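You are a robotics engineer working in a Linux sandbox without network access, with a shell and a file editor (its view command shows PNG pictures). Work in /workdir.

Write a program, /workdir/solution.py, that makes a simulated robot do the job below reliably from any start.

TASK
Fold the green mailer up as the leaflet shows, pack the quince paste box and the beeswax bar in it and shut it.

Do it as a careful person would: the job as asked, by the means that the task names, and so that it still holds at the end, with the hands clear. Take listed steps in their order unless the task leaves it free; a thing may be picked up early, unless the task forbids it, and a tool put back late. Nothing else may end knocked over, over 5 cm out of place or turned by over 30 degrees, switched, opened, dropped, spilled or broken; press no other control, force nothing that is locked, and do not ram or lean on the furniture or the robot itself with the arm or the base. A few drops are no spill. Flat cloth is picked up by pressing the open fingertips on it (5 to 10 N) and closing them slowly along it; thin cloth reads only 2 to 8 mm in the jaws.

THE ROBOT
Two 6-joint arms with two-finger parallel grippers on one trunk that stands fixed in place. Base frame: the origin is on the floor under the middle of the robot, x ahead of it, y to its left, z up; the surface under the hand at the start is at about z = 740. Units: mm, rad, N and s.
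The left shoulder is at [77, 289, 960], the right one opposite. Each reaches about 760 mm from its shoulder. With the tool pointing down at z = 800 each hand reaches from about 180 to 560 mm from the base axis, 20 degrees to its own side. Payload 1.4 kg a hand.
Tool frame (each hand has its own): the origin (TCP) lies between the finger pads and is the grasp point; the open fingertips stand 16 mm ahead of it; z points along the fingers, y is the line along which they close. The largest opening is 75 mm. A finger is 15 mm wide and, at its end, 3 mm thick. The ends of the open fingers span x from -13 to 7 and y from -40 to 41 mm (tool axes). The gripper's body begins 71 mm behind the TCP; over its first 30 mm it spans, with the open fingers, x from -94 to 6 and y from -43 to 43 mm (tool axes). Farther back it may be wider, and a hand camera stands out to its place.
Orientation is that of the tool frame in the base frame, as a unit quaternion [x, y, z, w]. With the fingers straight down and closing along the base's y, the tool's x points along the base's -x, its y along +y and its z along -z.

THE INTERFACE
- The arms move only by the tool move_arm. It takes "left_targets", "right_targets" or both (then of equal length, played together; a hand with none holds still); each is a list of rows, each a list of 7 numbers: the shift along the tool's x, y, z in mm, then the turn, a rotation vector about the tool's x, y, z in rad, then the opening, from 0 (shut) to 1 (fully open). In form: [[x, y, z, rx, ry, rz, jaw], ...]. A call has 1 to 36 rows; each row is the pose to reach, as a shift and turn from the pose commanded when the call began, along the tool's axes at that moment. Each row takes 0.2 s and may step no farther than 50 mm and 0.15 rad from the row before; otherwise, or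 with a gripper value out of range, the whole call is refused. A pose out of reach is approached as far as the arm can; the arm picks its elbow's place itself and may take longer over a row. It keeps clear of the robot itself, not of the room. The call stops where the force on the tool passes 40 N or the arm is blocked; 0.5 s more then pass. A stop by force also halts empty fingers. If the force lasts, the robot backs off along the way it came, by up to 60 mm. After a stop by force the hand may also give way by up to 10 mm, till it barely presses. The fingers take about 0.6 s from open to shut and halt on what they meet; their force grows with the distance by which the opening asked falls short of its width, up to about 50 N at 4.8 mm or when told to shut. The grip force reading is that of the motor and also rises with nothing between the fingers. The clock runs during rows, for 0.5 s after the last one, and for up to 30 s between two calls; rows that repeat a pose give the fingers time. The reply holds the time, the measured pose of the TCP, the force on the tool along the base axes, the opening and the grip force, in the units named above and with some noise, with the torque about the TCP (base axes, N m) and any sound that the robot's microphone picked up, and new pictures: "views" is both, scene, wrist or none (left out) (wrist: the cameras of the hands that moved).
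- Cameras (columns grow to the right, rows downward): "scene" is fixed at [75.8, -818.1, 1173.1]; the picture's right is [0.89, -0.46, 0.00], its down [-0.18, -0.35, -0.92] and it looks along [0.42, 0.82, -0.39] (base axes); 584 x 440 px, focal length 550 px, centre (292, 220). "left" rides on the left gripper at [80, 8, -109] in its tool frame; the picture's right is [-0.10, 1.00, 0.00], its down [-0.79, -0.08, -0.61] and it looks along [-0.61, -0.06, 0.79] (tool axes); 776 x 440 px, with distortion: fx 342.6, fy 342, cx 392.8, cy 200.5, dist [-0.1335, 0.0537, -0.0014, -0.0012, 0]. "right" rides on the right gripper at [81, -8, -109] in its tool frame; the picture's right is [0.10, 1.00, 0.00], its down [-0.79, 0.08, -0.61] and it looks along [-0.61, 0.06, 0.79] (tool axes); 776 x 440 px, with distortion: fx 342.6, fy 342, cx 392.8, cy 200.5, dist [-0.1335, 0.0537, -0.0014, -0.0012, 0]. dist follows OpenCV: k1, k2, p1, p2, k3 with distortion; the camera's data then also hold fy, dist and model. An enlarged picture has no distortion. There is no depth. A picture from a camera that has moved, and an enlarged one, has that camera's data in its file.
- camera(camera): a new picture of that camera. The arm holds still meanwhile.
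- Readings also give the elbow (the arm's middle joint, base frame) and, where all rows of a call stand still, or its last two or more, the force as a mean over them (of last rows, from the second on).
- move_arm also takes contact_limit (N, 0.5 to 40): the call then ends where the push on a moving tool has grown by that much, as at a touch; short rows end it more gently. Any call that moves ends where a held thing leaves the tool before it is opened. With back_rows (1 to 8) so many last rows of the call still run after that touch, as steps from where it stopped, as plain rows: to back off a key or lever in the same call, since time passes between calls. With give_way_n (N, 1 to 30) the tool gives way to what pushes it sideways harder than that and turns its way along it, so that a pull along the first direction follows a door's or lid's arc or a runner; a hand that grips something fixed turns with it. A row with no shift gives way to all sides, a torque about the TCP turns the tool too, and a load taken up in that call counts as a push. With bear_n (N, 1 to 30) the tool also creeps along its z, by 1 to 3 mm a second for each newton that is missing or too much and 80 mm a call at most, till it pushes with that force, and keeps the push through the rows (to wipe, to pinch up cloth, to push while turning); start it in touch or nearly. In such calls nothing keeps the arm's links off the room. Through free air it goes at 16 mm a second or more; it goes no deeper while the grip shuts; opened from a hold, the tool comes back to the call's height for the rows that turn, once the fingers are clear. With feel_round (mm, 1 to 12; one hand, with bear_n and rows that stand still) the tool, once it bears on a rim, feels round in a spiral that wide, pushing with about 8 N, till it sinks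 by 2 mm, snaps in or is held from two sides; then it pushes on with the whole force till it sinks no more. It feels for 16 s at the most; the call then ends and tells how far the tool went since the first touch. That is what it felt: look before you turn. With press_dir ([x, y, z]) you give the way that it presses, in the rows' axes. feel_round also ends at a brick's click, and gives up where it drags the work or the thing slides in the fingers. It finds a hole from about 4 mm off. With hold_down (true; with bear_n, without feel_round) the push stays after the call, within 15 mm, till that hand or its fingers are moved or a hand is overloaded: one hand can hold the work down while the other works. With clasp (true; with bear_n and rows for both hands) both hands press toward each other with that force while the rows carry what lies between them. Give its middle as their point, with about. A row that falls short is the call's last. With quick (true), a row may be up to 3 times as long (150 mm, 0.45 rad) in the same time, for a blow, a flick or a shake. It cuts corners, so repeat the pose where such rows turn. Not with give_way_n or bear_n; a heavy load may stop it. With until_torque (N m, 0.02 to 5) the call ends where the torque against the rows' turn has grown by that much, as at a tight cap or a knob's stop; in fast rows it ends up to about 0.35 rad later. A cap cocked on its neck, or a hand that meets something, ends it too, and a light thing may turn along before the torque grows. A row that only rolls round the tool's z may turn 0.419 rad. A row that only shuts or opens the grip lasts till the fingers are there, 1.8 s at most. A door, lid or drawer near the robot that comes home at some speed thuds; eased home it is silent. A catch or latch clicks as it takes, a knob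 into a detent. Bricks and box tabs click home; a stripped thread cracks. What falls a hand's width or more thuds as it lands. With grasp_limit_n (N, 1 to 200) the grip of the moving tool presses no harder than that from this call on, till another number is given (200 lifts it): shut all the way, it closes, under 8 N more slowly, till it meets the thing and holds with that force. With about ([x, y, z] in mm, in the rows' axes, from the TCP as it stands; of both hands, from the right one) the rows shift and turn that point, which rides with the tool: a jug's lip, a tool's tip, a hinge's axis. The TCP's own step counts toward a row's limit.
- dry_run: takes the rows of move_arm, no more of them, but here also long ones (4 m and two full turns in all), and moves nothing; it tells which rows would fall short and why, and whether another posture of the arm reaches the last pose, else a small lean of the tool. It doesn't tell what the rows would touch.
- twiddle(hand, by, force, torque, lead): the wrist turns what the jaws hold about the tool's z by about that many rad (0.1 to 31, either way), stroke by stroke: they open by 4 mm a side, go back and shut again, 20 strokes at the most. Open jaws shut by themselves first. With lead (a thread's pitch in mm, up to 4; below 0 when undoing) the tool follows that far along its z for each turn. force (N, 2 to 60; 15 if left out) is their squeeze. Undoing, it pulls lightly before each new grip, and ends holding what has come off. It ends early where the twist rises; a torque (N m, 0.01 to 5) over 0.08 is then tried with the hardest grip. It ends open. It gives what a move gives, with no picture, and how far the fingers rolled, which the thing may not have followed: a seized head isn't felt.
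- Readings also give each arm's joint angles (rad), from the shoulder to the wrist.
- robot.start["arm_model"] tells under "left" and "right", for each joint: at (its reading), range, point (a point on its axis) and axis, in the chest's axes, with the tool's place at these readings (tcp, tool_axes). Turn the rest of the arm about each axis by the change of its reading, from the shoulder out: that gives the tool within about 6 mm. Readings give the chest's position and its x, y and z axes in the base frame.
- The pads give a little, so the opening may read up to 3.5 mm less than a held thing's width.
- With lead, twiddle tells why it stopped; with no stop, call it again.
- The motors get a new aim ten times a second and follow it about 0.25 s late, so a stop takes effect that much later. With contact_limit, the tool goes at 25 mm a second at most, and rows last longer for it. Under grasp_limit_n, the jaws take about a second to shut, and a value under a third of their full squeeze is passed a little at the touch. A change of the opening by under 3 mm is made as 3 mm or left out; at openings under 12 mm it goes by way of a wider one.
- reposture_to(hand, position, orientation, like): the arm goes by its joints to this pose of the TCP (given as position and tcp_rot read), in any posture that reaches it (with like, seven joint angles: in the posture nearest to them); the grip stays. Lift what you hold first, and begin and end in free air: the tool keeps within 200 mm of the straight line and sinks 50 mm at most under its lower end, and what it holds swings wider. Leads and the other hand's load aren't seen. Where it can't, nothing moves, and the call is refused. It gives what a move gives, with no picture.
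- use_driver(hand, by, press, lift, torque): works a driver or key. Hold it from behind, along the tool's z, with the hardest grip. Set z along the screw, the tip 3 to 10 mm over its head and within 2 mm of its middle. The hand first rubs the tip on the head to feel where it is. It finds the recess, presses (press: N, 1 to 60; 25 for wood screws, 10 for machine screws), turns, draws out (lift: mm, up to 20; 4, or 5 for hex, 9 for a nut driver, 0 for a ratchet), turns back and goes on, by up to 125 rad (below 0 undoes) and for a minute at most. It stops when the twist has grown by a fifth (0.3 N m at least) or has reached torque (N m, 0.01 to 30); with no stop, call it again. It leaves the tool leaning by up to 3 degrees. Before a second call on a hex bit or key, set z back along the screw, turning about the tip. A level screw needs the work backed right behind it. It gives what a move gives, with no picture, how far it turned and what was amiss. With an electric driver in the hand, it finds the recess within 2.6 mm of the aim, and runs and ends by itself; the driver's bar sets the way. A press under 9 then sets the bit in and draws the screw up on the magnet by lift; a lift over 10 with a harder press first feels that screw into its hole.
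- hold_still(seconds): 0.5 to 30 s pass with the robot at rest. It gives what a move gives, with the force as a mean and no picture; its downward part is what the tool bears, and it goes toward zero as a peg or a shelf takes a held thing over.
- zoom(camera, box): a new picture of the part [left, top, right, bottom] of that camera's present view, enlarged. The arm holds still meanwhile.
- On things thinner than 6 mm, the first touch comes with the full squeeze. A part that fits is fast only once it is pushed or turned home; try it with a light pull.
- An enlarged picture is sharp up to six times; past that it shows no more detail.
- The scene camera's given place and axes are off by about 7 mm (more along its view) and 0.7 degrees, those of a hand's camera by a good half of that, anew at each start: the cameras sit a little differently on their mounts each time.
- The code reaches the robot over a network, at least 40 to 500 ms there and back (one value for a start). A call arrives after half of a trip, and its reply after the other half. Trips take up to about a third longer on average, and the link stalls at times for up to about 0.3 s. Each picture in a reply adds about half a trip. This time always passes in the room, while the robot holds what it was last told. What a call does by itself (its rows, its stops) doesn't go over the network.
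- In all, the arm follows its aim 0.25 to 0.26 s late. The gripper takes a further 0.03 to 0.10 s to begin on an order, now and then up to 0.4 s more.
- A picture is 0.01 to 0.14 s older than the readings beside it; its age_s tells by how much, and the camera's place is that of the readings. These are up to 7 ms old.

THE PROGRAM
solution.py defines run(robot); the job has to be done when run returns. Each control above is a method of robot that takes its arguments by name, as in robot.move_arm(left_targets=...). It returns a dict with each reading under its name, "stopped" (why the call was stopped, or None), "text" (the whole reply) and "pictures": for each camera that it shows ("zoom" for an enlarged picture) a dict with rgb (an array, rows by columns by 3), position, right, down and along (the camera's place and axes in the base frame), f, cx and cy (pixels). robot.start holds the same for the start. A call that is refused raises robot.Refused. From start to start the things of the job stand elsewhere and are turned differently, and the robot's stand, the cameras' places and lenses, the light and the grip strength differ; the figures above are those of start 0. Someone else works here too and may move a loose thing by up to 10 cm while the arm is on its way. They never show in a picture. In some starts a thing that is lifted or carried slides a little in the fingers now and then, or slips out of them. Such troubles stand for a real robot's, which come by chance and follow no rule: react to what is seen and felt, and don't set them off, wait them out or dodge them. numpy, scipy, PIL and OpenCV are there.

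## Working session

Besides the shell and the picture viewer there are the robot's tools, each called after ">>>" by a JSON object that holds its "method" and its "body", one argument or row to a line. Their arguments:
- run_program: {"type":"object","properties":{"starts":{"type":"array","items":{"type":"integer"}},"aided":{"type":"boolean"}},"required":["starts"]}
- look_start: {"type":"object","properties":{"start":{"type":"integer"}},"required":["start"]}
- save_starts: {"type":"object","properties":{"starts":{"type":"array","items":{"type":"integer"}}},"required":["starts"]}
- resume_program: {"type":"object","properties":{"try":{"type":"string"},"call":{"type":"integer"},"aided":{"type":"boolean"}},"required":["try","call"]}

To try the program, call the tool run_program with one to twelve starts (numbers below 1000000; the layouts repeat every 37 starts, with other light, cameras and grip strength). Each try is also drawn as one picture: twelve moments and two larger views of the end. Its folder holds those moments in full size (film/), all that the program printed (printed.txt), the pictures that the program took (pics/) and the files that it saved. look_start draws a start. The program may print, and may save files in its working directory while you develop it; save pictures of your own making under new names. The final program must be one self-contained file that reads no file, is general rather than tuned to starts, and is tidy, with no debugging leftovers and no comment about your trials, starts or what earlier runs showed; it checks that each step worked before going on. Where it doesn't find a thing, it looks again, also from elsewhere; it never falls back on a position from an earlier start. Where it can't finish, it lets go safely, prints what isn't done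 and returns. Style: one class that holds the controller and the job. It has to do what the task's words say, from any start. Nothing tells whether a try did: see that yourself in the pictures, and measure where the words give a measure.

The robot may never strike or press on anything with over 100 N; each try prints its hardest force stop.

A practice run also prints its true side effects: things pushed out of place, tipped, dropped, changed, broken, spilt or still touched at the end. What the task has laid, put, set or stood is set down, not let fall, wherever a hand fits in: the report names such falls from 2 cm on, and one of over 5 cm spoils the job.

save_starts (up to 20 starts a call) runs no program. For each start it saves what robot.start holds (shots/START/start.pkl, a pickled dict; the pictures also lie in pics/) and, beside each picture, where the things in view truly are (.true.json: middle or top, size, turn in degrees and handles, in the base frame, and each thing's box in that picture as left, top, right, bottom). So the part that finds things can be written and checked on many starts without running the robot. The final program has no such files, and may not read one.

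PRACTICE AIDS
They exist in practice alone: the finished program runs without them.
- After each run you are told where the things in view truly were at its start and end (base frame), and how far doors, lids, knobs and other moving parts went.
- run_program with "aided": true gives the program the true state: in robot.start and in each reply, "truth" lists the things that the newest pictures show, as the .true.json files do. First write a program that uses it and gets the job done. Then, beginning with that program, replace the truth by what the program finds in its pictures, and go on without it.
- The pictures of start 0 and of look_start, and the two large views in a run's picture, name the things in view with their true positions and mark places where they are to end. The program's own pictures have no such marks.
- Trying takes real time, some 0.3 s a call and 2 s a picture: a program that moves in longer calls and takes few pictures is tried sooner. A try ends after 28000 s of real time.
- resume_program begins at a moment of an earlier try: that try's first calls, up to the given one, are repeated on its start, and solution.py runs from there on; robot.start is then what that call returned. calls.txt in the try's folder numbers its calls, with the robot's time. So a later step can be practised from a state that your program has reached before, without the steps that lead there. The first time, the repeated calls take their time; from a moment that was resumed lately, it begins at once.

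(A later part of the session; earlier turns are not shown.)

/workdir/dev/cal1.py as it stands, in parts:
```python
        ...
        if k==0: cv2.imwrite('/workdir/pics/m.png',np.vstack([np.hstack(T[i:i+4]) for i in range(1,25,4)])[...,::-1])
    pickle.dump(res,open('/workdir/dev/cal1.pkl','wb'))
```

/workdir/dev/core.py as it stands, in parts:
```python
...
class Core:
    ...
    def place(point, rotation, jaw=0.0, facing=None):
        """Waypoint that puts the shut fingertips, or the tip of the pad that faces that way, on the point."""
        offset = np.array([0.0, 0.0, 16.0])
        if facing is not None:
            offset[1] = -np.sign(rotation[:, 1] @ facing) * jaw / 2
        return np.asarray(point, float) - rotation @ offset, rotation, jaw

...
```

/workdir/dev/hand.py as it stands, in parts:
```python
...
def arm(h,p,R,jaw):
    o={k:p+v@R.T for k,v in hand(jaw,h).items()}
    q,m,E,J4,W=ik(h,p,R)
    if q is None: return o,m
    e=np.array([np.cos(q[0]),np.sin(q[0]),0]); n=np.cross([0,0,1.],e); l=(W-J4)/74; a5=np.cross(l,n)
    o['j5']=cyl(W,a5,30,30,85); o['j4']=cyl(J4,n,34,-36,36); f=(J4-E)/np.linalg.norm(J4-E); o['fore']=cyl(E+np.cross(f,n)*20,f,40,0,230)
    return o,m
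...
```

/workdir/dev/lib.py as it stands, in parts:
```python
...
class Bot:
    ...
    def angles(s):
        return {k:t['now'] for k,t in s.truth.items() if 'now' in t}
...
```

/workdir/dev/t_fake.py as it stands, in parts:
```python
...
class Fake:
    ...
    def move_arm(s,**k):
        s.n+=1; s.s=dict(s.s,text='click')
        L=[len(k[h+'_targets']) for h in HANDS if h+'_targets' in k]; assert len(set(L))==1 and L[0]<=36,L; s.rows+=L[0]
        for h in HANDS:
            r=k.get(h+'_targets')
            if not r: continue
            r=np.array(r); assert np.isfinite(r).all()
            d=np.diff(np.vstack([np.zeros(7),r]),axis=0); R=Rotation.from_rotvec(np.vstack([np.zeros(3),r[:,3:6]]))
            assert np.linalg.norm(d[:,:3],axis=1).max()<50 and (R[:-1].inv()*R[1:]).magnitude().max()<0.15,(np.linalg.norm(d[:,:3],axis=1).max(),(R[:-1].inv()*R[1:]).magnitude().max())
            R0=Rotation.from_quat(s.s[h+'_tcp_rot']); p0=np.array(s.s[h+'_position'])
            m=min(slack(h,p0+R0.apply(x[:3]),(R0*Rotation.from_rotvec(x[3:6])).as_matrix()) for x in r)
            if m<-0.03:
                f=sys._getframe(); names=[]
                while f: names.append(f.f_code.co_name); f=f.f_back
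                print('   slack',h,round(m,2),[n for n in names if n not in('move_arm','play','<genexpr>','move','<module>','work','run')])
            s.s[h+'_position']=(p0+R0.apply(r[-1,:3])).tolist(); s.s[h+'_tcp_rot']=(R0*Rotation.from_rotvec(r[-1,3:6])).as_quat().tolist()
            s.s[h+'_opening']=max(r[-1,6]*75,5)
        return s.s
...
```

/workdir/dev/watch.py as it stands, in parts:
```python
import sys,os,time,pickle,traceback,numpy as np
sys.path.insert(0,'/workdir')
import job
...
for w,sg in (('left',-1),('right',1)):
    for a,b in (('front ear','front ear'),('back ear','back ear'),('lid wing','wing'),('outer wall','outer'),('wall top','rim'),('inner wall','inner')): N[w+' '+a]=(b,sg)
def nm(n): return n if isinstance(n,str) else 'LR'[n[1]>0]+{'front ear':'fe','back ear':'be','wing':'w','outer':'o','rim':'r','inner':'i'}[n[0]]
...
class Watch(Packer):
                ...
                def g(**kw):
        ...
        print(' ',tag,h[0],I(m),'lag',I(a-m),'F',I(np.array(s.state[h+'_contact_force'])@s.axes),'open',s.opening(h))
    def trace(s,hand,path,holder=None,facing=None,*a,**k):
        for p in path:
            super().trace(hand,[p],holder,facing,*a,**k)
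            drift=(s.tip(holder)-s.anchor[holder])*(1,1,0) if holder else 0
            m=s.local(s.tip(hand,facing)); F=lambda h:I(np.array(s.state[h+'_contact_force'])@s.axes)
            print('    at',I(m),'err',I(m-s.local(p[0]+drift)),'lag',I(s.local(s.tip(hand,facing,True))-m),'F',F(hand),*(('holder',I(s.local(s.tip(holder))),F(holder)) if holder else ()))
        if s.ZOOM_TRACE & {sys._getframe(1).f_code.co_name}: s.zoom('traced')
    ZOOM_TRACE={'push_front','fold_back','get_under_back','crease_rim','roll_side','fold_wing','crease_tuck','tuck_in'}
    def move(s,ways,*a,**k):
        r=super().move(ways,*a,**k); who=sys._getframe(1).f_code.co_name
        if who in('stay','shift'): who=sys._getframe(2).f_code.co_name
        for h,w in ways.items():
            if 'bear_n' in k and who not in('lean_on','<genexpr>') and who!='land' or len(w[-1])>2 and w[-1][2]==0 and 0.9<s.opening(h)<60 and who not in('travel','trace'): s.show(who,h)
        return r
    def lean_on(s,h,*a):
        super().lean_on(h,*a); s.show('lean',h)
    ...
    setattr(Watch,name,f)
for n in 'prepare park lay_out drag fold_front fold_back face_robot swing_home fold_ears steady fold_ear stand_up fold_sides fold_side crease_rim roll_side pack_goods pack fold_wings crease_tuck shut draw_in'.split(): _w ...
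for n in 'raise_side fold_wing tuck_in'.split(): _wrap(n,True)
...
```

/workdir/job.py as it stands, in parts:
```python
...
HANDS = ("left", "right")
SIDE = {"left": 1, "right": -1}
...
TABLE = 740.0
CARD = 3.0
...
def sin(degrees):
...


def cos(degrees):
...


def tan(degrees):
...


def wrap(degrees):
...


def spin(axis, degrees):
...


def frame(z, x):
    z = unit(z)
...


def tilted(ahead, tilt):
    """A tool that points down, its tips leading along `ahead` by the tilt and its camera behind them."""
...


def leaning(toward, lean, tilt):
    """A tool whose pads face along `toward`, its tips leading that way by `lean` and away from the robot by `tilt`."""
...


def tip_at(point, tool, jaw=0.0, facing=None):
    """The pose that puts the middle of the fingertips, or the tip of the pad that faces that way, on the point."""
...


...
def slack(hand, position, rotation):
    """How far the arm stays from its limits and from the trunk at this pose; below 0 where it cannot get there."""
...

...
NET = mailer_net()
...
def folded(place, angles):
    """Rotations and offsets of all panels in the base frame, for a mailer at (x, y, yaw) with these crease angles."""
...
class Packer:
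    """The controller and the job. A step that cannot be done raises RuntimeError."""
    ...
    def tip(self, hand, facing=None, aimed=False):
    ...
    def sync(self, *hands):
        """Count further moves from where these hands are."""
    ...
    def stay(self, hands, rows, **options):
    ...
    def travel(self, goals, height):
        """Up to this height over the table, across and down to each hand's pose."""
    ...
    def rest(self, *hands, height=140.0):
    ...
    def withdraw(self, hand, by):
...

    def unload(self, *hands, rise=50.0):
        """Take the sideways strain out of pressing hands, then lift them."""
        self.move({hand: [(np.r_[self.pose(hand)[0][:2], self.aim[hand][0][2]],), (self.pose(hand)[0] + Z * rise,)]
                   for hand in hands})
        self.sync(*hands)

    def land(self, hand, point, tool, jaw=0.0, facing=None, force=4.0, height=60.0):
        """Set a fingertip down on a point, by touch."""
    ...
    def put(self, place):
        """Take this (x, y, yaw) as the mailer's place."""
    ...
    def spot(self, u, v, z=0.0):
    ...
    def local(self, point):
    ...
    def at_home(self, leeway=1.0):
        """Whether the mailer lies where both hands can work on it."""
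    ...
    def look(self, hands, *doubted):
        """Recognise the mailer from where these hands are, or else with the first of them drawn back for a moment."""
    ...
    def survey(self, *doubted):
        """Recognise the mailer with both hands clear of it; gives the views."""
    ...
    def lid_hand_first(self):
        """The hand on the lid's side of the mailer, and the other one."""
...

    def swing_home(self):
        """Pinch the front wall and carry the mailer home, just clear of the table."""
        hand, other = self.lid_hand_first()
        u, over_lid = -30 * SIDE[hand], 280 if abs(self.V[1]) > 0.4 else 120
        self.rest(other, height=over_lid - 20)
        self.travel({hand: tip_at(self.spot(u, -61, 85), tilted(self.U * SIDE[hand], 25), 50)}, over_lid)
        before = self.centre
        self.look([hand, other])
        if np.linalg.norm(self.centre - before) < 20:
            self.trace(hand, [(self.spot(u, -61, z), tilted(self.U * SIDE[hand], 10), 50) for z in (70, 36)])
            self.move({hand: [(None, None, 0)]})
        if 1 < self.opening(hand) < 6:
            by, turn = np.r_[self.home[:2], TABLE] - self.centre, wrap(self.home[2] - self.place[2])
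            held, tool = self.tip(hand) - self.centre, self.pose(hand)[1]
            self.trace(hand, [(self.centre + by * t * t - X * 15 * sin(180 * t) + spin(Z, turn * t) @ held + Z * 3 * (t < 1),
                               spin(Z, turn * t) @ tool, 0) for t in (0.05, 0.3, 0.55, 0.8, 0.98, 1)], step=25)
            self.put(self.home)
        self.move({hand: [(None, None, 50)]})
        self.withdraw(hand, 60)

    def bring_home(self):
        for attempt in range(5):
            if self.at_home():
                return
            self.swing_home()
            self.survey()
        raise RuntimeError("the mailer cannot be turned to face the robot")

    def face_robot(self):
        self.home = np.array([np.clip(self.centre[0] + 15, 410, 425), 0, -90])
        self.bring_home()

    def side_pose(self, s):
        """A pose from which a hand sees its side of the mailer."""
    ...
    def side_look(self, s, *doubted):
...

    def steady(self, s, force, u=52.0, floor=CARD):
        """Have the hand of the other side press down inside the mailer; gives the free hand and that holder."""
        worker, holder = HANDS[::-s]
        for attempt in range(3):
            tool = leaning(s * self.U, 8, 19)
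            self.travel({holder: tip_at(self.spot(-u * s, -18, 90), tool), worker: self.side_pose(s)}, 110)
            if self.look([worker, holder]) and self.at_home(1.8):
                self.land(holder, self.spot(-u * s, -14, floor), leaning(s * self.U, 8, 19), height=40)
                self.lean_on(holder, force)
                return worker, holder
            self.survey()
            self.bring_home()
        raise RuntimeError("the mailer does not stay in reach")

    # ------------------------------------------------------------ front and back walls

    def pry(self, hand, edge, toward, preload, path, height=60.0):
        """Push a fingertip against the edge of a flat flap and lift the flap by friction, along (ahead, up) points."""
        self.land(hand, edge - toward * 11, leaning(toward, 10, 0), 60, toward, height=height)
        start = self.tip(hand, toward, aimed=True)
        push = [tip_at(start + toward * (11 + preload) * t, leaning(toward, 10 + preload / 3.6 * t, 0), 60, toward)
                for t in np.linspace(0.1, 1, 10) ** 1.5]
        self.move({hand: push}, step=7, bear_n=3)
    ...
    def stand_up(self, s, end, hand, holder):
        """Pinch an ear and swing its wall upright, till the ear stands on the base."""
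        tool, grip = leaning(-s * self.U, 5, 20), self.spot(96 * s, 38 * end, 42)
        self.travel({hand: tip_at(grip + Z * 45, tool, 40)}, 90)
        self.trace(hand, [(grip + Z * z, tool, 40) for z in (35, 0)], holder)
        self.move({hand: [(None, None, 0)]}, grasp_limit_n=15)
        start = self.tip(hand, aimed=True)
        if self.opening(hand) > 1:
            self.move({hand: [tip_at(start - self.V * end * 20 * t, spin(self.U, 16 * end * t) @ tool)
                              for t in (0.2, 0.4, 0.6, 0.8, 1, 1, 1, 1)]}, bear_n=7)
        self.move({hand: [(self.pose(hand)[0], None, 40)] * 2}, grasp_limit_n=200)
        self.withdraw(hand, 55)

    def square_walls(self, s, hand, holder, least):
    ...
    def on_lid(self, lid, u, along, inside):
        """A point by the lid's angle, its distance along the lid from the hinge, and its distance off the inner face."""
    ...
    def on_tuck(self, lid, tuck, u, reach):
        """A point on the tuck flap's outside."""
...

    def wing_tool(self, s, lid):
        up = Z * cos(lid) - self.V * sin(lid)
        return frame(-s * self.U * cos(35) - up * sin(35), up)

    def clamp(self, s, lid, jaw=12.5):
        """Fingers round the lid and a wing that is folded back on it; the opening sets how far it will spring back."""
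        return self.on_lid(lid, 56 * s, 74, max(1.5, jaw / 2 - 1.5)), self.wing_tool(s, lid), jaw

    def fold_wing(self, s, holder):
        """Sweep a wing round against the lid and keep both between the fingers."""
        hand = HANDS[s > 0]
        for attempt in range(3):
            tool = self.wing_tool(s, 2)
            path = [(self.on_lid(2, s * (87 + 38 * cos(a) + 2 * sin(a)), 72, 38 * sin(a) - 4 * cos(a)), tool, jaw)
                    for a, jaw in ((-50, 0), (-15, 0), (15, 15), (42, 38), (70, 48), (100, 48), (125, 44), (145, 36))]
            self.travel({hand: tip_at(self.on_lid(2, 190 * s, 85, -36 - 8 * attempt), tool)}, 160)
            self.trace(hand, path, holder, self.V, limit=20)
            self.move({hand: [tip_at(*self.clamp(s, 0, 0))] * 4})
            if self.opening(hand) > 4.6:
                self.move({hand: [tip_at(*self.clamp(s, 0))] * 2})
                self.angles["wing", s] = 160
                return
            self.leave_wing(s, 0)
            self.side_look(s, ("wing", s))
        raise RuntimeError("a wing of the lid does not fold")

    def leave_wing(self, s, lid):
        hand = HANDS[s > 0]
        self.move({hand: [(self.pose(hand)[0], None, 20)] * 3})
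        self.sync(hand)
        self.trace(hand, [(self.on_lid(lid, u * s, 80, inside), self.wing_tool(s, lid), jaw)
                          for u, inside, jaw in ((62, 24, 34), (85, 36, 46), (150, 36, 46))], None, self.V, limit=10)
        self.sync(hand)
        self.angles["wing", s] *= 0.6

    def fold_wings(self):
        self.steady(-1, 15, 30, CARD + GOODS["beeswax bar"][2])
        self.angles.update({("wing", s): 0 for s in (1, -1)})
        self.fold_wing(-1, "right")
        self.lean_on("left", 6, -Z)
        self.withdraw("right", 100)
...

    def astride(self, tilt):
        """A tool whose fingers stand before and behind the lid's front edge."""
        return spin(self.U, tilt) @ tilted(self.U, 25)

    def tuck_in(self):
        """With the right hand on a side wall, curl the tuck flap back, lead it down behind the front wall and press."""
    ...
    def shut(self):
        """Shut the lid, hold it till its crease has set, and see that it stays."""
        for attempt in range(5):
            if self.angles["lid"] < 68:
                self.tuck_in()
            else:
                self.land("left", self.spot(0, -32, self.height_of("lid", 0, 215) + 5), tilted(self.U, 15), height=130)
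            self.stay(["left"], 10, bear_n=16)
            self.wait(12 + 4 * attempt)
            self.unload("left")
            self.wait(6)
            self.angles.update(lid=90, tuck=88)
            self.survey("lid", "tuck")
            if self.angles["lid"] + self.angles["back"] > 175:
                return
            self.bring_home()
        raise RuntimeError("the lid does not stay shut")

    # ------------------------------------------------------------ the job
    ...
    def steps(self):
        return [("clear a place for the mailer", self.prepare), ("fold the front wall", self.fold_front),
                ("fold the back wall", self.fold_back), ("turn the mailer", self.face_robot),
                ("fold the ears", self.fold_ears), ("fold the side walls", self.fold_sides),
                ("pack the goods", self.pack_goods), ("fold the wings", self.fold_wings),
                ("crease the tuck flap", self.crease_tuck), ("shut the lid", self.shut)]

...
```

```bash
cd /workdir; cp job.py dev/job_064.py; python3 - <<'EOF'
s=open('job.py').read()
a=s.index('    def steady(self'); b=s.index('    # ------------------------------------------------------------ front and back walls')
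s=s[:a]+'''    def steady(self, s, force, at=(52, -14, CARD), posture=(8, 19), leeway=1.8):
        """Have the hand of the other side press down inside the mailer; gives the free hand and that holder."""
        worker, holder = HANDS[::-s]
        for attempt in range(3):
            tool = leaning(s * self.U, *posture)
            above = self.spot(-at[0] * s, *at[1:]) + tool[:, 2] * (90 - at[2]) / tool[2, 2]
            self.travel({holder: tip_at(above, tool), worker: self.side_pose(s)}, 110)
            if self.look([worker, holder]) and self.at_home(leeway):
                self.land(holder, self.spot(-at[0] * s, *at[1:]), leaning(s * self.U, *posture), height=40)
                self.lean_on(holder, force)
                return worker, holder
            self.survey()
            self.bring_home()
        raise RuntimeError("the mailer does not stay in reach")

'''+s[b:]
a=s.index('    def wing_tool(self'); b=s.index('    def astride(self')
s=s[:a]+'''    def wing_tool(self, s, lid):
        """A tool that comes in over a wing from the side, its pads parallel to the lid."""
        up = Z * cos(lid) - self.V * sin(lid)
        return frame(-s * self.U * cos(38) - up * sin(38), up)

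    def bend_tuck(self):
        """Sweep the tuck flap round with the left hand, while the right one holds the lid."""
        _, v, z = self.local(self.tip("right"))
        lid, path = np.degrees(np.arctan2(59 - v, z - 66.5)), []
        for tuck in (-35, 0, 30, 55, 78, 95, 108, 108):
            tool = leaning(self.U, 22, np.interp(tuck, (48, 133), (12, 40)))
            path.append((self.on_tuck(lid, tuck, -15, 46) + tool[:, 0] * 7 * np.clip((tuck - 78) / 20, -1, 1), tool, 0))
        self.travel({"left": tip_at(*path[0])}, 270)
        self.trace("left", path[1:], "right", limit=22)
        self.move({"left": [tip_at(*path[3])] + [tip_at(path[2][0] + Z * 30 - self.U * u, path[2][1]) for u in (0, 150)]})

    def crease_tuck(self):
        """Pinch the lid through its flat wing, tip it forward to have the tuck flap bent, and stand it up again."""
        def grip(lid, jaw=0.0, back=0.0):
            tool = self.wing_tool(1, lid)
            return self.on_lid(lid, 58, 78, 0) - tool[:, 2] * back, tool, jaw

        for attempt in range(4):
            self.angles["tuck"] = 0
            self.survey("lid", "tuck")
            if self.angles["tuck"] > 38:
                return
            self.bring_home()
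            self.travel({"right": tip_at(*grip(self.angles["lid"], 60, 125))}, 200)
            self.trace("right", [grip(self.angles["lid"], 60, back) for back in (50, 0)])
            self.move({"right": [(None, None, 0)]})
            if self.opening("right") > 1:
                self.trace("right", [grip(10), grip(22)], limit=10)
                self.stay(["right"], 5, bear_n=6)
                self.angles["lid"] = 22
                self.side_look(-1)
                self.bend_tuck()
                self.trace("right", [grip(8), grip(-8)], limit=10)
                self.angles["lid"] = 0
            self.move({"right": [(self.pose("right")[0], None, 50)] * 3})
            self.withdraw("right", 125)
        raise RuntimeError("the tuck flap does not take a crease")

    def fold_wing(self, s, hand, holder):
        """Sweep a wing round and pinch it against the lid for a moment; tells whether both were between the fingers."""
        lid = self.angles["lid"]
        tool = self.wing_tool(s, lid)
        path = [(self.on_lid(lid, s * (87 + 38 * cos(a) + 2 * sin(a)), 70, 38 * sin(a) - 4 * cos(a)), tool, jaw)
                for a, jaw in ((-50, 0), (-15, 0), (15, 15), (42, 38), (70, 48), (100, 48), (125, 44), (145, 36))]
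        self.travel({hand: tip_at(self.on_lid(lid, 190 * s, 85, -36), tool)}, 160)
        self.trace(hand, path, holder, self.V, limit=20)
        self.move({hand: [tip_at(self.on_lid(lid, 56 * s, 70, 1.5), tool)] * 4})
        self.wait(2.5)
        pinched = self.opening(hand) > 4.6
        self.move({hand: [(self.pose(hand)[0], None, 20)] * 3})
        self.sync(hand)
        self.trace(hand, [(self.on_lid(lid, u * s, 76, inside), tool, jaw)
                          for u, inside, jaw in ((62, 24, 34), (85, 36, 46), (150, 36, 46))], holder, self.V, limit=10)
        self.sync(hand)
        return pinched

    def fold_wings(self):
        for s in (-1, 1):
            for attempt in range(3):
                hand, holder = self.steady(s, 16, (22, -12, CARD + 19), (3, 27), 1.0)
                pinched = self.fold_wing(s, hand, holder)
                self.withdraw(holder, 85)
                if pinched:
                    self.angles["wing", s] = 97
                    break
            else:
                raise RuntimeError("a wing of the lid does not fold")

'''+s[b:]
s=s.replace('''("pack the goods", self.pack_goods), ("fold the wings", self.fold_wings),
                ("crease the tuck flap", self.crease_tuck), ("shut the lid", self.shut)]''','''("pack the goods", self.pack_goods), ("crease the tuck flap", self.crease_tuck),
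                ("fold the wings", self.fold_wings), ("shut the lid", self.shut)]''')
s=s.replace('''                return
            self.bring_home()
        raise RuntimeError("the lid does not stay shut")''','''                return
        raise RuntimeError("the lid does not stay shut")''')
open('job.py','w').write(s)
s=open('dev/watch.py').read()
s=s.replace("'crease_tuck','tuck_in'}","'bend_tuck','tuck_in'}").replace("crease_tuck shut draw_in","crease_tuck bend_tuck shut draw_in")
open('dev/watch.py','w').write(s)
EOF
cat > dev/clr.py <<'EOF'
"""Runs steps of job.Packer on a stand-in robot and prints clearances between the arms and the box along the way."""
import sys; sys.path.insert(0,'/workdir'); sys.path.insert(0,'/workdir/dev')
import pickle, job
from job import *
import hand as H
from scipy.spatial import cKDTree
from watch import nm
def cloud(j,s=3):
    o={}
    for (n,(*_,c)),R,t in zip(NET.items(),*folded(j.place,j.angles)):
        c=np.array(c,'f'); g=np.array([(u,v,1.5) for u in np.arange(c[:,0].min(),c[:,0].max()+.1,s) for v in np.arange(c[:,1].min(),c[:,1].max()+.1,s) if cv2.pointPolygonTest(c,(u,v),False)>=0])
        o[nm(n)]=g@R.T+t
    return o
def check(j,tag,h,pose,other=None,lim=14):
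    p,R,jaw=pose; A,m=H.arm(h,p,R,jaw/75); B=cloud(j); out=[]
    if other: B.update({'O'+k:v for k,v in H.arm(other[0],other[1][0],other[1][1],other[1][2]/75)[0].items()})
    for n,P in B.items():
        T=cKDTree(P); d={k:T.query(v)[0].min() for k,v in A.items()}; k=min(d,key=d.get)
        if d[k]<(lim if n[0]!='O' else 30): out.append(f"{k}-{n} {d[k]:.0f}")
    print(tag,h[0],np.round(j.local(p+R[:,2]*16)).astype(int),f"slack {slack(h,p,R):.2f} maxx {max(v[:,0].max() for v in A.values()):.0f}",'; '.join(out))
class Dry(Packer):
    def __init__(s,place,angles):
        s.aim={h:(np.array([340,330*SIDE[h],900.]),tilted(X,10)) for h in HANDS}; s.jaw={h:75 for h in HANDS}
        s.pressing={}; s.clicks=0; s.put(place); s.home=np.array(place,float); s.angles=dict(angles)
    def pose(s,h): return s.aim[h]
    def opening(s,h): return max(s.jaw[h],5)
    def wait(s,t): pass
    def recognise(s,v,*d): return True
    def view(s,h): return None
    def play(s,poses,press,options):
        f=sys._getframe(); names=[]
        while f: names.append(f.f_code.co_name); f=f.f_back
        tag='/'.join([n for n in names if n not in('play','<genexpr>','move','<module>')][:2])
        for h,w in poses.items():
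            o=HANDS[h=='left']
            if np.linalg.norm(w[-1][0]-s.aim[h][0])>1:
                for p in (w[::3] if 'travel' in tag and s.dense else [])+[w[-1]]: check(s,tag,h,p,(o,(*s.aim[o],s.jaw[o])))
            s.aim[h],s.jaw[h]=w[-1][:2],w[-1][2]
        return True
    dense=False
TRAY={'front':90,'back':90,'lid':0,'tuck':0,**{(n,s):a for s in(1,-1) for n,a in(('front ear',90),('back ear',90),('outer',90),('rim',92),('inner',87))}}
EOF
cat > dev/t_c1.py <<'EOF'
from clr import *
j=Dry((412,0,-90),TRAY)
n=[0]
def sv(*d):
    n[0]+=1; Packer.survey(j,*d)
    if n[0]>1: j.angles['tuck']=50
j.survey=sv
j.crease_tuck(); j.dense=True; j.angles['lid']=3; j.fold_wings()
EOF
cd dev; python3 t_c1.py | cut -c1-150
```

```text
travel/spread_out l [-240  -75  150] slack 0.53 maxx 467 
travel/spread_out r [240 -75 150] slack 0.53 maxx 467 
travel/crease_tuck r [157  59 221] slack 0.37 maxx 559 
trace/crease_tuck r [ 97  59 175] slack 0.36 maxx 559 
trace/crease_tuck r [ 58  59 144] slack 0.21 maxx 561 body-Rw 11
trace/crease_tuck r [ 58  45 143] slack 0.21 maxx 534 f1-lid 7; f1-tuck 10; f1-Rw 1
trace/crease_tuck r [ 58  30 139] slack 0.22 maxx 499 f1-Rw 9
side_look/crease_tuck l [-205  -50  100] slack 0.75 maxx 491 
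travel/bend_tuck l [-16  35 218] slack 0.49 maxx 539 
trace/bend_tuck l [-288  107  217] slack 0.14 maxx 613 
trace/bend_tuck l [-288   87  204] slack 0.28 maxx 593 
trace/bend_tuck l [-288   78  187] slack 0.45 maxx 577 
trace/bend_tuck l [-287   69  167] slack 0.77 maxx 544 
trace/bend_tuck l [-286   68  151] slack 1.00 maxx 530 
trace/bend_tuck l [-286   73  141] slack 1.14 maxx 527 
bend_tuck/crease_tuck l [-166  -12  234] slack 0.49 maxx 495 
trace/crease_tuck r [ 58  48 144] slack 0.21 maxx 539 f2-lid 12; f2-Rw 1
trace/crease_tuck r [ 58  70 144] slack 0.22 maxx 582 
shift/withdraw r [157  81 220] slack 0.12 maxx 593 
travel/spread_out l [-240  -75  150] slack 0.53 maxx 467 
travel/spread_out r [240 -75 150] slack 0.53 maxx 467 
travel/steady r [240 -75 150] slack 0.53 maxx 467 
travel/steady r [111 -58 117] slack 0.75 maxx 432 
travel/steady r [ 26 -47  90] slack 0.31 maxx 416 f1-tuck 12
travel/steady r [ 26 -47  90] slack 0.31 maxx 416 f1-tuck 12
travel/steady l [-240  -75  150] slack 0.53 maxx 467 
travel/steady l [-219  -60  120] slack 0.66 maxx 481 
travel/steady l [-205  -50  100] slack 0.75 maxx 491 
travel/steady l [-205  -50  100] slack 0.75 maxx 491 
travel/land r [ 26 -47  90] slack 0.31 maxx 416 f1-tuck 12
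travel/land r [ 22 -12  52] slack 0.66 maxx 451 
travel/land r [ 22 -12  52] slack 0.66 maxx 451 
land/steady r [ 22 -12  27] slack 0.66 maxx 451 j5-tuck 1
travel/fold_wing l [-205  -50  123] slack 0.66 maxx 491 
travel/fold_wing l [-202  -27  147] slack 0.50 maxx 520 
travel/fold_wing l [-199    7  149] slack 0.41 maxx 553 
travel/fold_wing l [-195   43  151] slack 0.37 maxx 574 
travel/fold_wing l [-191   78  153] slack 0.42 maxx 585 
travel/fold_wing l [-190   91  153] slack 0.45 maxx 587 
travel/fold_wing l [-190   91  153] slack 0.45 maxx 587 
trace/fold_wing l [-110   87  138] slack 0.42 maxx 583 
trace/fold_wing l [-123   69  137] slack 0.47 maxx 564 f1-Lw 7
trace/fold_wing l [-124   57  136] slack 0.47 maxx 552 f1-Lw 6
trace/fold_wing l [-117   52  136] slack 0.44 maxx 547 
trace/fold_wing l [-102   45  136] slack 0.38 maxx 542 f2-Lw 14
trace/fold_wing l [-82  41 136] slack 0.30 maxx 539 f2-lid 10; f2-Lw 10
trace/fold_wing l [-67  44 136] slack 0.24 maxx 542 f2-lid 11; f2-Lw 11
trace/fold_wing l [-57  48 136] slack 0.20 maxx 546 f2-lid 11; body-Lw 4
fold_wing/fold_wings l [-56  54 136] slack 0.20 maxx 552 f1-lid 2; f1-tuck 12; f1-Lw 2
trace/fold_wing l [-62  48 142] slack 0.22 maxx 546 f2-lid 10; f2-Lw 10
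trace/fold_wing l [-85  42 142] slack 0.31 maxx 539 f2-lid 10; f2-Lw 10
trace/fold_wing l [-150   42  142] slack 0.58 maxx 537 f2-Lw 11
shift/withdraw r [ 26 -51 103] slack 0.38 maxx 412 f1-tuck 8
travel/steady l [-150   42  142] slack 0.58 maxx 537 
travel/steady l [-125   22  131] slack 0.76 maxx 537 
travel/steady l [-100    4  121] slack 0.82 maxx 526 f2-Lw 14
travel/steady l [-76 -14 112] slack 0.89 maxx 499 body-tuck 1; f2-Lw 4
travel/steady l [-51 -30 103] slack 0.68 maxx 456 body-tuck 1; f1-Lw 7; body-Of1 27; body-Obody 6; j5-Oj5 17
travel/steady l [-26 -47  96] slack 0.31 maxx 416 f2-tuck 8; body-Of1 2; body-Of2 11; body-Obody 0; j5-Omotor 3; j5-Oj5 2; j4-Oj4 12
travel/steady l [-26 -47  90] slack 0.31 maxx 416 f2-tuck 12; body-Of1 2; body-Of2 11; motor-Obody 2; j5-Omotor 2; motor-Oj5 2; j4-Oj4 13
travel/steady l [-26 -47  90] slack 0.31 maxx 416 f2-tuck 12; body-Of1 2; body-Of2 11; motor-Obody 2; j5-Omotor 2; motor-Oj5 2; j4-Oj4 13
travel/steady r [ 26 -51 103] slack 0.38 maxx 412 f1-tuck 8; body-Of1 21; f1-Of2 11; f1-Obody 2; j5-Omotor 2; body-Ocam 20; motor-Oj5 2; j4-Oj4 13
travel/steady r [ 62 -50 102] slack 0.48 maxx 423 f1-tuck 2; body-Obody 10; j5-Oj5 6
travel/steady r [ 97 -50 101] slack 0.57 maxx 440 body-tuck 8
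travel/steady r [133 -50 100] slack 0.63 maxx 460 
travel/steady r [169 -50 100] slack 0.68 maxx 478 
travel/steady r [205 -50 100] slack 0.75 maxx 491 
travel/steady r [205 -50 100] slack 0.75 maxx 491 
travel/steady r [205 -50 100] slack 0.75 maxx 491 
travel/land l [-26 -47  90] slack 0.31 maxx 416 f2-tuck 12
travel/land l [-22 -12  52] slack 0.66 maxx 451 body-Lw 5
travel/land l [-22 -12  52] slack 0.66 maxx 451 body-Lw 5
land/steady l [-22 -12  27] slack 0.66 maxx 451 j5-tuck 2; body-Lw 4
travel/fold_wing r [205 -50 123] slack 0.66 maxx 491 
travel/fold_wing r [202 -27 147] slack 0.50 maxx 520 
travel/fold_wing r [199   7 149] slack 0.41 maxx 554 
travel/fold_wing r [195  43 151] slack 0.37 maxx 574 
travel/fold_wing r [191  78 153] slack 0.42 maxx 585 
travel/fold_wing r [190  91 153] slack 0.45 maxx 587 
travel/fold_wing r [190  91 153] slack 0.45 maxx 587 
trace/fold_wing r [110  87 138] slack 0.42 maxx 583 
trace/fold_wing r [123  69 137] slack 0.47 maxx 564 f2-Rw 7
trace/fold_wing r [124  57 136] slack 0.47 maxx 552 f2-Rw 6
trace/fold_wing r [117  52 136] slack 0.44 maxx 547 
trace/fold_wing r [102  45 136] slack 0.38 maxx 542 f1-Rw 14
trace/fold_wing r [ 82  41 136] slack 0.30 maxx 539 f1-lid 10; f1-Rw 10
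trace/fold_wing r [ 67  44 136] slack 0.24 maxx 542 f1-lid 11; f1-Rw 11
trace/fold_wing r [ 57  48 136] slack 0.20 maxx 546 f1-lid 11; body-Rw 5
fold_wing/fold_wings r [ 56  54 136] slack 0.20 maxx 552 f1-lid 2; f1-tuck 12; f1-Rw 2
trace/fold_wing r [ 62  48 142] slack 0.22 maxx 546 f1-lid 10; f1-Rw 10
trace/fold_wing r [ 85  42 142] slack 0.31 maxx 539 f1-lid 10; f1-Rw 10
trace/fold_wing r [150  42 142] slack 0.58 maxx 537 f1-Rw 11
shift/withdraw l [-26 -51 103] slack 0.38 maxx 412 f2-tuck 8
```

```bash
cd /workdir; python3 - <<'EOF'
s=open('job.py').read(); old=open('dev/job_064.py').read()
END='    # ------------------------------------------------------------ front and back walls'
s=s[:s.index('    def steady(self')]+'''    def steady(self, s, force):
        """Have the hand of the other side press down on the base; gives the free hand and that holder."""
        worker, holder = HANDS[::-s]
        for attempt in range(3):
            tool = leaning(s * self.U, 8, 19)
            self.travel({holder: tip_at(self.spot(-52 * s, -18, 90), tool), worker: self.side_pose(s)}, 110)
            if self.look([worker, holder]) and self.at_home(1.8):
                self.land(holder, self.spot(-52 * s, -14, CARD), leaning(s * self.U, 8, 19), height=40)
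                self.lean_on(holder, force)
                return worker, holder
            self.survey()
            self.bring_home()
        raise RuntimeError("the mailer does not stay in reach")

'''+s[s.index(END):]
a=s.index('    def swing_home(self'); b=s.index('    def bring_home(self')
s=s[:a]+'''    def pinch_front(self, hand, height=120.0):
        """Take the front wall between the fingers; tells whether it is there."""
        u, before = -30 * SIDE[hand], self.centre
        self.travel({hand: tip_at(self.spot(u, -61, 85), tilted(self.U * SIDE[hand], 25), 50)}, height)
        self.look(HANDS[::SIDE[hand]])
        if np.linalg.norm(self.centre - before) < 20:
            self.trace(hand, [(self.spot(u, -61, z), tilted(self.U * SIDE[hand], 10), 50) for z in (70, 36)])
            self.move({hand: [(None, None, 0)]})
        return 1 < self.opening(hand) < 6

    def swing_home(self):
        """Carry the mailer home by its front wall, just clear of the table."""
        hand, other = self.lid_hand_first()
        over_lid = 280 if abs(self.V[1]) > 0.4 else 120
        self.rest(other, height=over_lid - 20)
        if self.pinch_front(hand, over_lid):
            by, turn = np.r_[self.home[:2], TABLE] - self.centre, wrap(self.home[2] - self.place[2])
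            held, tool = self.tip(hand) - self.centre, self.pose(hand)[1]
            self.trace(hand, [(self.centre + by * t * t - X * 15 * sin(180 * t) + spin(Z, turn * t) @ held + Z * 3 * (t < 1),
                               spin(Z, turn * t) @ tool, 0) for t in (0.05, 0.3, 0.55, 0.8, 0.98, 1)], step=25)
            self.put(self.home)
        self.release(hand, 50, 60)

'''+s[b:]
s=s.replace('''    def unload(self, *hands''','''    def release(self, hand, jaw, by):
        """Take the strain out of a gripping hand, open it this far and draw it back."""
        self.move({hand: [(self.pose(hand)[0], None, jaw)] * 3}, grasp_limit_n=200)
        self.withdraw(hand, by)

    def unload(self, *hands''')
s=s.replace('''        self.move({hand: [(self.pose(hand)[0], None, 40)] * 2}, grasp_limit_n=200)
        self.withdraw(hand, 55)
''','''        self.release(hand, 40, 55)
''')
s=s.replace('''            self.move({"right": [(self.pose("right")[0], None, 50)] * 3})
            self.withdraw("right", 125)
''','''            self.release("right", 50, 125)
''')
s=s.replace('''        _, v, z = self.local(self.tip("right"))
''','''        self.anchor["right"] = self.tip("right")
        _, v, z = self.local(self.anchor["right"])
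''')
a=s.index('    def fold_wings(self'); b=s.index('    def astride(self')
s=s[:a]+'''    def fold_wings(self):
        for s in (-1, 1):
            hand, holder = HANDS[::-s]
            for attempt in range(4):
                pinched = self.pinch_front(holder)
                if pinched:
                    self.lean_on(holder, 14, -Z)
                    self.side_look(s)
                    pinched = self.fold_wing(s, hand, holder)
                self.release(holder, 50, 60)
                self.angles["wing", s] = 97 * pinched
                self.survey()
                self.bring_home()
                if pinched:
                    break
            else:
                raise RuntimeError("a wing of the lid does not fold")

'''+s[b:]
s=s.replace('''            self.survey("lid", "tuck")
            if self.angles["tuck"] > 38:
                return
            self.bring_home()
''','''            self.survey("lid", "tuck")
            self.bring_home()
            if self.angles["tuck"] > 38:
                return
''')
open('job.py','w').write(s)
EOF
cat > dev/t_c1.py <<'EOF'
from clr import *
j=Dry((412,0,-90),{**TRAY,'tuck':50,'lid':3})
j.survey(); j.dense=True; j.fold_wings(); j.dense=False; j.tuck_in()
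EOF
cd dev; python3 t_c1.py | cut -c1-150 | awk 'NF>10 || /slack -/ || /slack 0.0/'
```

```text
travel/pinch_front r [ 82 -64 117] slack 0.84 maxx 450 f2-tuck 2
trace/pinch_front r [ 30 -61  36] slack 0.88 maxx 433 j5-tuck 4
trace/fold_wing l [-123   69  137] slack 0.47 maxx 564 f1-Lw 7
trace/fold_wing l [-124   57  136] slack 0.47 maxx 552 f1-Lw 6
trace/fold_wing l [-102   45  136] slack 0.38 maxx 542 f2-Lw 14
trace/fold_wing l [-82  41 136] slack 0.30 maxx 539 f2-lid 10; f2-Lw 10
trace/fold_wing l [-67  44 136] slack 0.24 maxx 542 f2-lid 11; f2-Lw 11
trace/fold_wing l [-57  48 136] slack 0.20 maxx 546 f2-lid 11; body-Lw 4
fold_wing/fold_wings l [-56  54 136] slack 0.20 maxx 552 f1-lid 2; f1-tuck 12; f1-Lw 2
trace/fold_wing l [-62  48 142] slack 0.22 maxx 546 f2-lid 10; f2-Lw 10
trace/fold_wing l [-85  42 142] slack 0.31 maxx 539 f2-lid 10; f2-Lw 10
trace/fold_wing l [-150   42  142] slack 0.58 maxx 537 f2-Lw 11
travel/spread_out r [ 90 -65 109] slack 0.67 maxx 456 body-tuck 1
travel/pinch_front l [-82 -64 117] slack 0.84 maxx 450 f1-tuck 2
trace/pinch_front l [-30 -61  36] slack 0.88 maxx 433 j5-tuck 4
trace/fold_wing r [123  69 137] slack 0.47 maxx 564 f2-Rw 7
trace/fold_wing r [124  57 136] slack 0.47 maxx 552 f2-Rw 6
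trace/fold_wing r [102  45 136] slack 0.38 maxx 542 f1-Rw 14
trace/fold_wing r [ 82  41 136] slack 0.30 maxx 539 f1-lid 10; f1-Rw 10
trace/fold_wing r [ 67  44 136] slack 0.24 maxx 542 f1-lid 11; f1-Rw 11
trace/fold_wing r [ 57  48 136] slack 0.20 maxx 546 f1-lid 11; body-Rw 5
fold_wing/fold_wings r [ 56  54 136] slack 0.20 maxx 552 f1-lid 2; f1-tuck 12; f1-Rw 2
trace/fold_wing r [ 62  48 142] slack 0.22 maxx 546 f1-lid 10; f1-Rw 10
trace/fold_wing r [ 85  42 142] slack 0.31 maxx 539 f1-lid 10; f1-Rw 10
trace/fold_wing r [150  42 142] slack 0.58 maxx 537 f1-Rw 11
travel/spread_out l [-90 -65 109] slack 0.67 maxx 457 body-tuck 1; f1-Lw 3
tuck_in r [93 -5 76] slack 0.56 maxx 474 f2-Ro 9; f2-Rr 6; f2-Ri 6
trace/tuck_in l [ 10  71 225] slack 0.46 maxx 528 f2-tuck 13
trace/tuck_in l [ 10  45 207] slack 0.52 maxx 508 f2-tuck 2
trace/tuck_in l [ 10   6 178] slack 0.60 maxx 485 f1-lid 6; f1-tuck 1
trace/tuck_in l [ 10 -15 145] slack 0.73 maxx 469 f1-tuck 1
trace/tuck_in l [ 10 -18 126] slack 0.80 maxx 467 f1-tuck 1
trace/tuck_in l [ 10 -16 118] slack 0.89 maxx 458 f1-tuck 1
trace/tuck_in l [ 10 -14 116] slack 0.96 maxx 449 body-tuck 1
trace/tuck_in l [ 10 -21 101] slack 1.11 maxx 428 f1-tuck 2
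trace/tuck_in l [ 10 -24  89] slack 1.21 maxx 421 f2-front 14; f1-tuck 11
trace/tuck_in l [ 10 -26  79] slack 1.22 maxx 417 f2-front 5
trace/tuck_in l [ 10 -35  83] slack 1.09 maxx 431 f2-front 10; body-tuck 12
```

```bash
cd /workdir/dev; cat > t_c2.py <<'EOF'
from clr import *
for lid in (3,-4):
  j=Dry((412,0,-90),{**TRAY,'tuck':52,'lid':lid,('wing',1):97})
  print('lid',lid)
  for u in (30,50):
    for tilt in (10,20,30,40):
      for z in (38,):
        check(j,f'u{u} tilt{tilt}','right',tip_at(j.spot(u,-61,z),tilted(-j.U,tilt),3),lim=40)
EOF
python3 t_c2.py | sed -E 's/f[12]-(front|base|R[a-z]+|Lfe) [0-9]+;? ?//g' | cut -c1-170
```

```text
lid 3
u30 tilt10 r [ 30 -61  38] slack 0.87 maxx 433 j5-tuck 1; body-Rw 39
u30 tilt20 r [ 30 -61  38] slack 1.06 maxx 434 j5-tuck 2; body-Rw 22
u30 tilt30 r [ 30 -61  38] slack 1.12 maxx 435 j5-tuck 1; body-Rw 15; 
u30 tilt40 r [ 30 -61  38] slack 0.96 maxx 435 j5-tuck 3; body-Rw 14; 
u50 tilt10 r [ 50 -61  38] slack 0.90 maxx 434 j5-tuck 1; body-Rw 22; 
u50 tilt20 r [ 50 -61  38] slack 1.07 maxx 435 j5-tuck 1; body-Rw 14; 
u50 tilt30 r [ 50 -61  38] slack 1.11 maxx 436 j5-tuck 2; body-Rw 14; 
u50 tilt40 r [ 50 -61  38] slack 0.94 maxx 437 j5-tuck 5; body-Rw 14; 
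lid -4
u30 tilt10 r [ 30 -61  38] slack 0.87 maxx 433 j5-tuck 6
u30 tilt20 r [ 30 -61  38] slack 1.06 maxx 434 j5-tuck 8; body-Rw 29
u30 tilt30 r [ 30 -61  38] slack 1.12 maxx 435 j5-tuck 6; body-Rw 23; 
u30 tilt40 r [ 30 -61  38] slack 0.96 maxx 435 j5-tuck 7; body-Rw 22; 
u50 tilt10 r [ 50 -61  38] slack 0.90 maxx 434 j5-tuck 5; body-Rw 29; 
u50 tilt20 r [ 50 -61  38] slack 1.07 maxx 435 j5-tuck 6; body-Rw 23; 
u50 tilt30 r [ 50 -61  38] slack 1.11 maxx 436 j5-tuck 4; body-Rw 22; 
u50 tilt40 r [ 50 -61  38] slack 0.94 maxx 437 j5-tuck 17; body-Rw 22; 
```

```bash
cd /workdir; python3 - <<'EOF'
s=open('job.py').read()
a=s.index('    def pinch_front(self'); b=s.index('    def swing_home(self')
s=s[:a]+'''    def pinch_front(self, hand, height=120.0):
        """Take the front wall between the fingers, from the side if the tuck flap hangs over it; tells whether it is there."""
        def grip(z, tilt):
            return self.spot(-SIDE[hand] * (30 + (z - 38) * tan(tilt)), -61, z), tilted(self.U * SIDE[hand], tilt), 50

        before, tilt = self.centre, 55 if self.angles["tuck"] > 30 else 10
        self.travel({hand: tip_at(*grip(90, max(tilt, 20)))}, height)
        self.look(HANDS[::SIDE[hand]])
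        if np.linalg.norm(self.centre - before) < 20:
            self.trace(hand, [grip(z, tilt) for z in (72, 38)])
            self.move({hand: [(None, None, 0)]})
        return 1 < self.opening(hand) < 6

'''+s[b:]
open('job.py','w').write(s)
EOF
cat > dev/t_c1.py <<'EOF'
from clr import *
import clr
j=Dry((412,0,-90),{**TRAY,'tuck':50,'lid':3,('wing',1):97,('wing',-1):97})
j.survey(); j.dense=True
c0=clr.check; clr.check=lambda *a:c0(*a,lim=22)
for h in HANDS: j.pinch_front(h); j.release(h,50,60); j.survey()
j.angles['lid']=3; j.put((425,10,-97)); j.swing_home(); j.survey()
EOF
cd dev; python3 t_c1.py | cut -c1-170
```

```text
travel/spread_out l [-240  -75  150] slack 0.53 maxx 467 
travel/spread_out r [240 -75 150] slack 0.53 maxx 467 
travel/pinch_front l [-240  -75  150] slack 0.53 maxx 467 
travel/pinch_front l [-209  -70  141] slack 0.72 maxx 455 
travel/pinch_front l [-177  -67  131] slack 0.70 maxx 446 
travel/pinch_front l [-146  -64  123] slack 0.79 maxx 440 
travel/pinch_front l [-115  -62  114] slack 0.66 maxx 440 
travel/pinch_front l [-104  -61   90] slack 0.62 maxx 441 f1-Lo 20; f1-Lr 21
travel/pinch_front l [-104  -61   90] slack 0.62 maxx 441 f1-Lo 20; f1-Lr 21
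trace/pinch_front l [-79 -61  72] slack 0.65 maxx 440 f1-Lfe 11; f1-Lw 22; f1-Lo 9; f1-Lr 5; f1-Li 7
trace/pinch_front l [-30 -61  38] slack 0.71 maxx 435 f1-Lfe 11; body-Lw 13; f1-Lo 9; f1-Lr 5; f1-Li 7
shift/withdraw l [-79 -61  72] slack 0.65 maxx 440 f1-Lfe 11; f1-Lw 22; f1-Lo 9; f1-Lr 5; f1-Li 7
travel/spread_out l [-79 -61 101] slack 0.65 maxx 440 
travel/spread_out l [-116  -63  112] slack 0.76 maxx 439 
travel/spread_out l [-153  -66  123] slack 0.78 maxx 445 
travel/spread_out l [-190  -69  134] slack 0.76 maxx 452 
travel/spread_out l [-228  -73  146] slack 0.60 maxx 462 
travel/spread_out l [-240  -75  150] slack 0.53 maxx 467 
travel/spread_out l [-240  -75  150] slack 0.53 maxx 467 
travel/pinch_front r [240 -75 150] slack 0.53 maxx 467 
travel/pinch_front r [209 -70 141] slack 0.72 maxx 455 
travel/pinch_front r [177 -67 131] slack 0.70 maxx 446 
travel/pinch_front r [146 -64 123] slack 0.79 maxx 440 
travel/pinch_front r [115 -62 114] slack 0.66 maxx 440 
travel/pinch_front r [104 -61  90] slack 0.62 maxx 441 f2-Rr 20
travel/pinch_front r [104 -61  90] slack 0.62 maxx 441 f2-Rr 20
trace/pinch_front r [ 79 -61  72] slack 0.65 maxx 439 f2-Rfe 11; f2-Ro 10; f2-Rr 5; f2-Ri 5
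trace/pinch_front r [ 30 -61  38] slack 0.71 maxx 435 f2-Rfe 11; body-Rw 14; f2-Ro 10; f2-Rr 5; f2-Ri 5
shift/withdraw r [ 79 -61  72] slack 0.65 maxx 439 f2-Rfe 11; f2-Ro 10; f2-Rr 5; f2-Ri 5
travel/spread_out r [ 79 -61 101] slack 0.65 maxx 439 
travel/spread_out r [116 -63 112] slack 0.76 maxx 439 
travel/spread_out r [153 -66 123] slack 0.78 maxx 445 
travel/spread_out r [190 -69 134] slack 0.76 maxx 452 
travel/spread_out r [228 -73 146] slack 0.60 maxx 462 
travel/spread_out r [240 -75 150] slack 0.53 maxx 467 
travel/spread_out r [240 -75 150] slack 0.53 maxx 467 
travel/rest l [-218 -115  150] slack 0.53 maxx 467 
travel/rest l [-285 -119  145] slack 0.64 maxx 449 
travel/rest l [-308 -121  144] slack 0.69 maxx 443 
travel/rest l [-308 -121  144] slack 0.69 maxx 443 
travel/pinch_front r [259 -57 150] slack 0.53 maxx 467 
travel/pinch_front r [220 -57 140] slack 0.76 maxx 452 
travel/pinch_front r [181 -57 130] slack 0.66 maxx 439 
travel/pinch_front r [143 -59 120] slack 0.82 maxx 428 
travel/pinch_front r [104 -61 111] slack 0.70 maxx 423 
travel/pinch_front r [104 -61  90] slack 0.70 maxx 423 f2-Rr 20
travel/pinch_front r [104 -61  90] slack 0.70 maxx 423 f2-Rr 20
trace/pinch_front r [ 79 -61  72] slack 0.74 maxx 424 f2-Rfe 11; f2-Ro 10; f2-Rr 5; f2-Ri 5
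trace/pinch_front r [ 30 -61  38] slack 0.82 maxx 424 f2-Rfe 11; body-Rw 14; f2-Ro 10; f2-Rr 5; f2-Ri 5
trace/swing_home r [ 31 -63  41] slack 0.82 maxx 423 f2-front 1; f1-Rfe 11; body-Rw 16; f2-Ro 13; f2-Rr 8; f2-Ri 7
trace/swing_home r [ 35 -73  41] slack 0.80 maxx 417 f2-front 1; f2-Rfe 11; f2-Ro 11; f2-Rr 6; f2-Ri 5
trace/swing_home r [ 39 -77  41] slack 0.77 maxx 417 f2-front 1; f2-Rfe 7; f2-Ro 8; f2-Rr 3; f2-Ri 3
trace/swing_home r [ 44 -74  41] slack 0.74 maxx 425 f2-front 0; f2-Rfe 6; f2-Ro 6; f2-Rr 1; f2-Ri 2
trace/swing_home r [ 48 -69  41] slack 0.72 maxx 434 f2-front 1; f2-Rfe 4; body-Rw 18; f2-Ro 4; f2-Rr 1; f2-Ri 2
trace/swing_home r [ 49 -69  38] slack 0.71 maxx 435 f2-front 1; f2-Rfe 2; body-Rw 17; f2-Ro 2; f2-Rr 1; f2-Ri 2
shift/withdraw r [ 79 -61  72] slack 0.65 maxx 439 f2-Rfe 11; f2-Ro 10; f2-Rr 5; f2-Ri 5
travel/spread_out l [-330  -69  144] slack 0.69 maxx 443 
travel/spread_out l [-309  -71  145] slack 0.64 maxx 449 
travel/spread_out l [-288  -72  147] slack 0.60 maxx 454 
travel/spread_out l [-268  -73  148] slack 0.56 maxx 460 
travel/spread_out l [-247  -75  149] slack 0.54 maxx 465 
travel/spread_out l [-240  -75  150] slack 0.53 maxx 467 
travel/spread_out l [-240  -75  150] slack 0.53 maxx 467 
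travel/spread_out r [ 79 -61 101] slack 0.65 maxx 439 
travel/spread_out r [116 -63 112] slack 0.76 maxx 439 
travel/spread_out r [153 -66 123] slack 0.78 maxx 445 
travel/spread_out r [190 -69 134] slack 0.76 maxx 452 
travel/spread_out r [228 -73 146] slack 0.60 maxx 462 
travel/spread_out r [240 -75 150] slack 0.53 maxx 467 
travel/spread_out r [240 -75 150] slack 0.53 maxx 467 
```

```bash
cd /workdir; sed -i 's/self.spot(-SIDE\[hand\] \* (30 + (z - 38) \* tan(tilt)), -61, z)/self.spot(-SIDE[hand] * (23 + (z - 41) * tan(tilt)), -61, z)/; s/grip(z, tilt) for z in (72, 38)/grip(z, tilt) for z in (72, 41)/' job.py; grep -n "23 + (z\|(72, 41)" job.py; python3 dev/t_fake.py 2>&1 | tail -14
```

```text
881:            return self.spot(-SIDE[hand] * (23 + (z - 41) * tan(tilt)), -61, z), tilted(self.U * SIDE[hand], tilt), 50
887:            self.trace(hand, [grip(z, tilt) for z in (72, 41)])
fold the front wall 57 calls 91 s 10 pics
fold the back wall 87 calls 158 s 15 pics
   slack left -0.1 ['travel', 'pinch_front', 'swing_home', 'bring_home', 'face_robot']
turn the mailer 102 calls 185 s 19 pics
fold the ears 155 calls 275 s 25 pics
fold the side walls 286 calls 496 s 34 pics
pack the goods 318 calls 549 s 46 pics
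Traceback (most recent call last):
  File "/workdir/dev/t_fake.py", line 57, in <module>
    f(); print(what,r.n,'calls',round(r.rows*.2+r.n*.8),'s',r.pics,'pics')
    ~^^
  File "/workdir/job.py", line 1276, in crease_tuck
    raise RuntimeError("the tuck flap does not take a crease")
RuntimeError: the tuck flap does not take a crease
```

```bash
cd /workdir; cat > dev/t_sl.py <<'EOF'
import sys; sys.path.insert(0,'/workdir')
from job import *
j=Packer.__new__(Packer); j.tip=lambda h:0
for yaw,h in ((0,'left'),(180,'right')):
  for cx in (350,365,420,440):
    j.put((cx,-10*SIDE[h],yaw)); row=[]
    for u,z,tilt in ((30,85,25),(41,90,20),(46,90,25),(36,85,25),(28,72,10),(23,41,10),(30,70,10),(30,36,10)):
        row.append('%.2f'%slack(h,*tip_at(j.spot(-u*SIDE[h],-61,z),tilted(j.U*SIDE[h],tilt))[:2]))
    print(yaw,cx,row)
EOF
python3 dev/t_sl.py
```

```text
0 350 ['0.26', '0.42', '0.31', '0.26', '0.45', '0.23', '0.43', '0.16']
0 365 ['0.26', '0.42', '0.31', '0.26', '0.45', '0.38', '0.43', '0.31']
0 420 ['0.59', '0.56', '0.43', '0.53', '0.42', '0.48', '0.43', '0.54']
0 440 ['0.72', '0.60', '0.63', '0.73', '0.25', '0.30', '0.28', '0.38']
180 350 ['0.26', '0.42', '0.31', '0.26', '0.45', '0.23', '0.43', '0.16']
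180 365 ['0.26', '0.42', '0.31', '0.26', '0.45', '0.38', '0.43', '0.31']
180 420 ['0.59', '0.56', '0.43', '0.53', '0.42', '0.48', '0.43', '0.54']
180 440 ['0.72', '0.60', '0.63', '0.73', '0.25', '0.30', '0.28', '0.38']
```

```bash
cd /workdir; cat >> dev/t_sl.py <<'EOF'
print()
for cx in (365,390,420):
  j.put((cx,0,0))
  for H in (240,260,280):
    print(cx,H,['%.2f'%slack('left',np.r_[tip_at(j.spot(-u,-61,z),tilted(j.U,t))[0][:2],740+H],tilted(j.U,t)) for u,z,t in ((30,85,25),(41,90,20),(46,90,25),(51,90,30),(57,90,35))])
EOF
python3 dev/t_sl.py | tail -9
```

```text
365 240 ['0.29', '0.21', '0.30', '0.39', '0.46']
365 260 ['0.20', '0.11', '0.21', '0.30', '0.38']
365 280 ['0.09', '-0.01', '0.11', '0.21', '0.29']
390 240 ['0.27', '0.17', '0.29', '0.39', '0.47']
390 260 ['0.17', '0.06', '0.19', '0.30', '0.39']
390 280 ['0.04', '-0.11', '0.08', '0.20', '0.30']
420 240 ['0.22', '0.09', '0.25', '0.37', '0.48']
420 260 ['0.09', '-0.18', '0.14', '0.28', '0.39']
420 280 ['-0.23', '-0.29', '-0.02', '0.17', '0.30']
```

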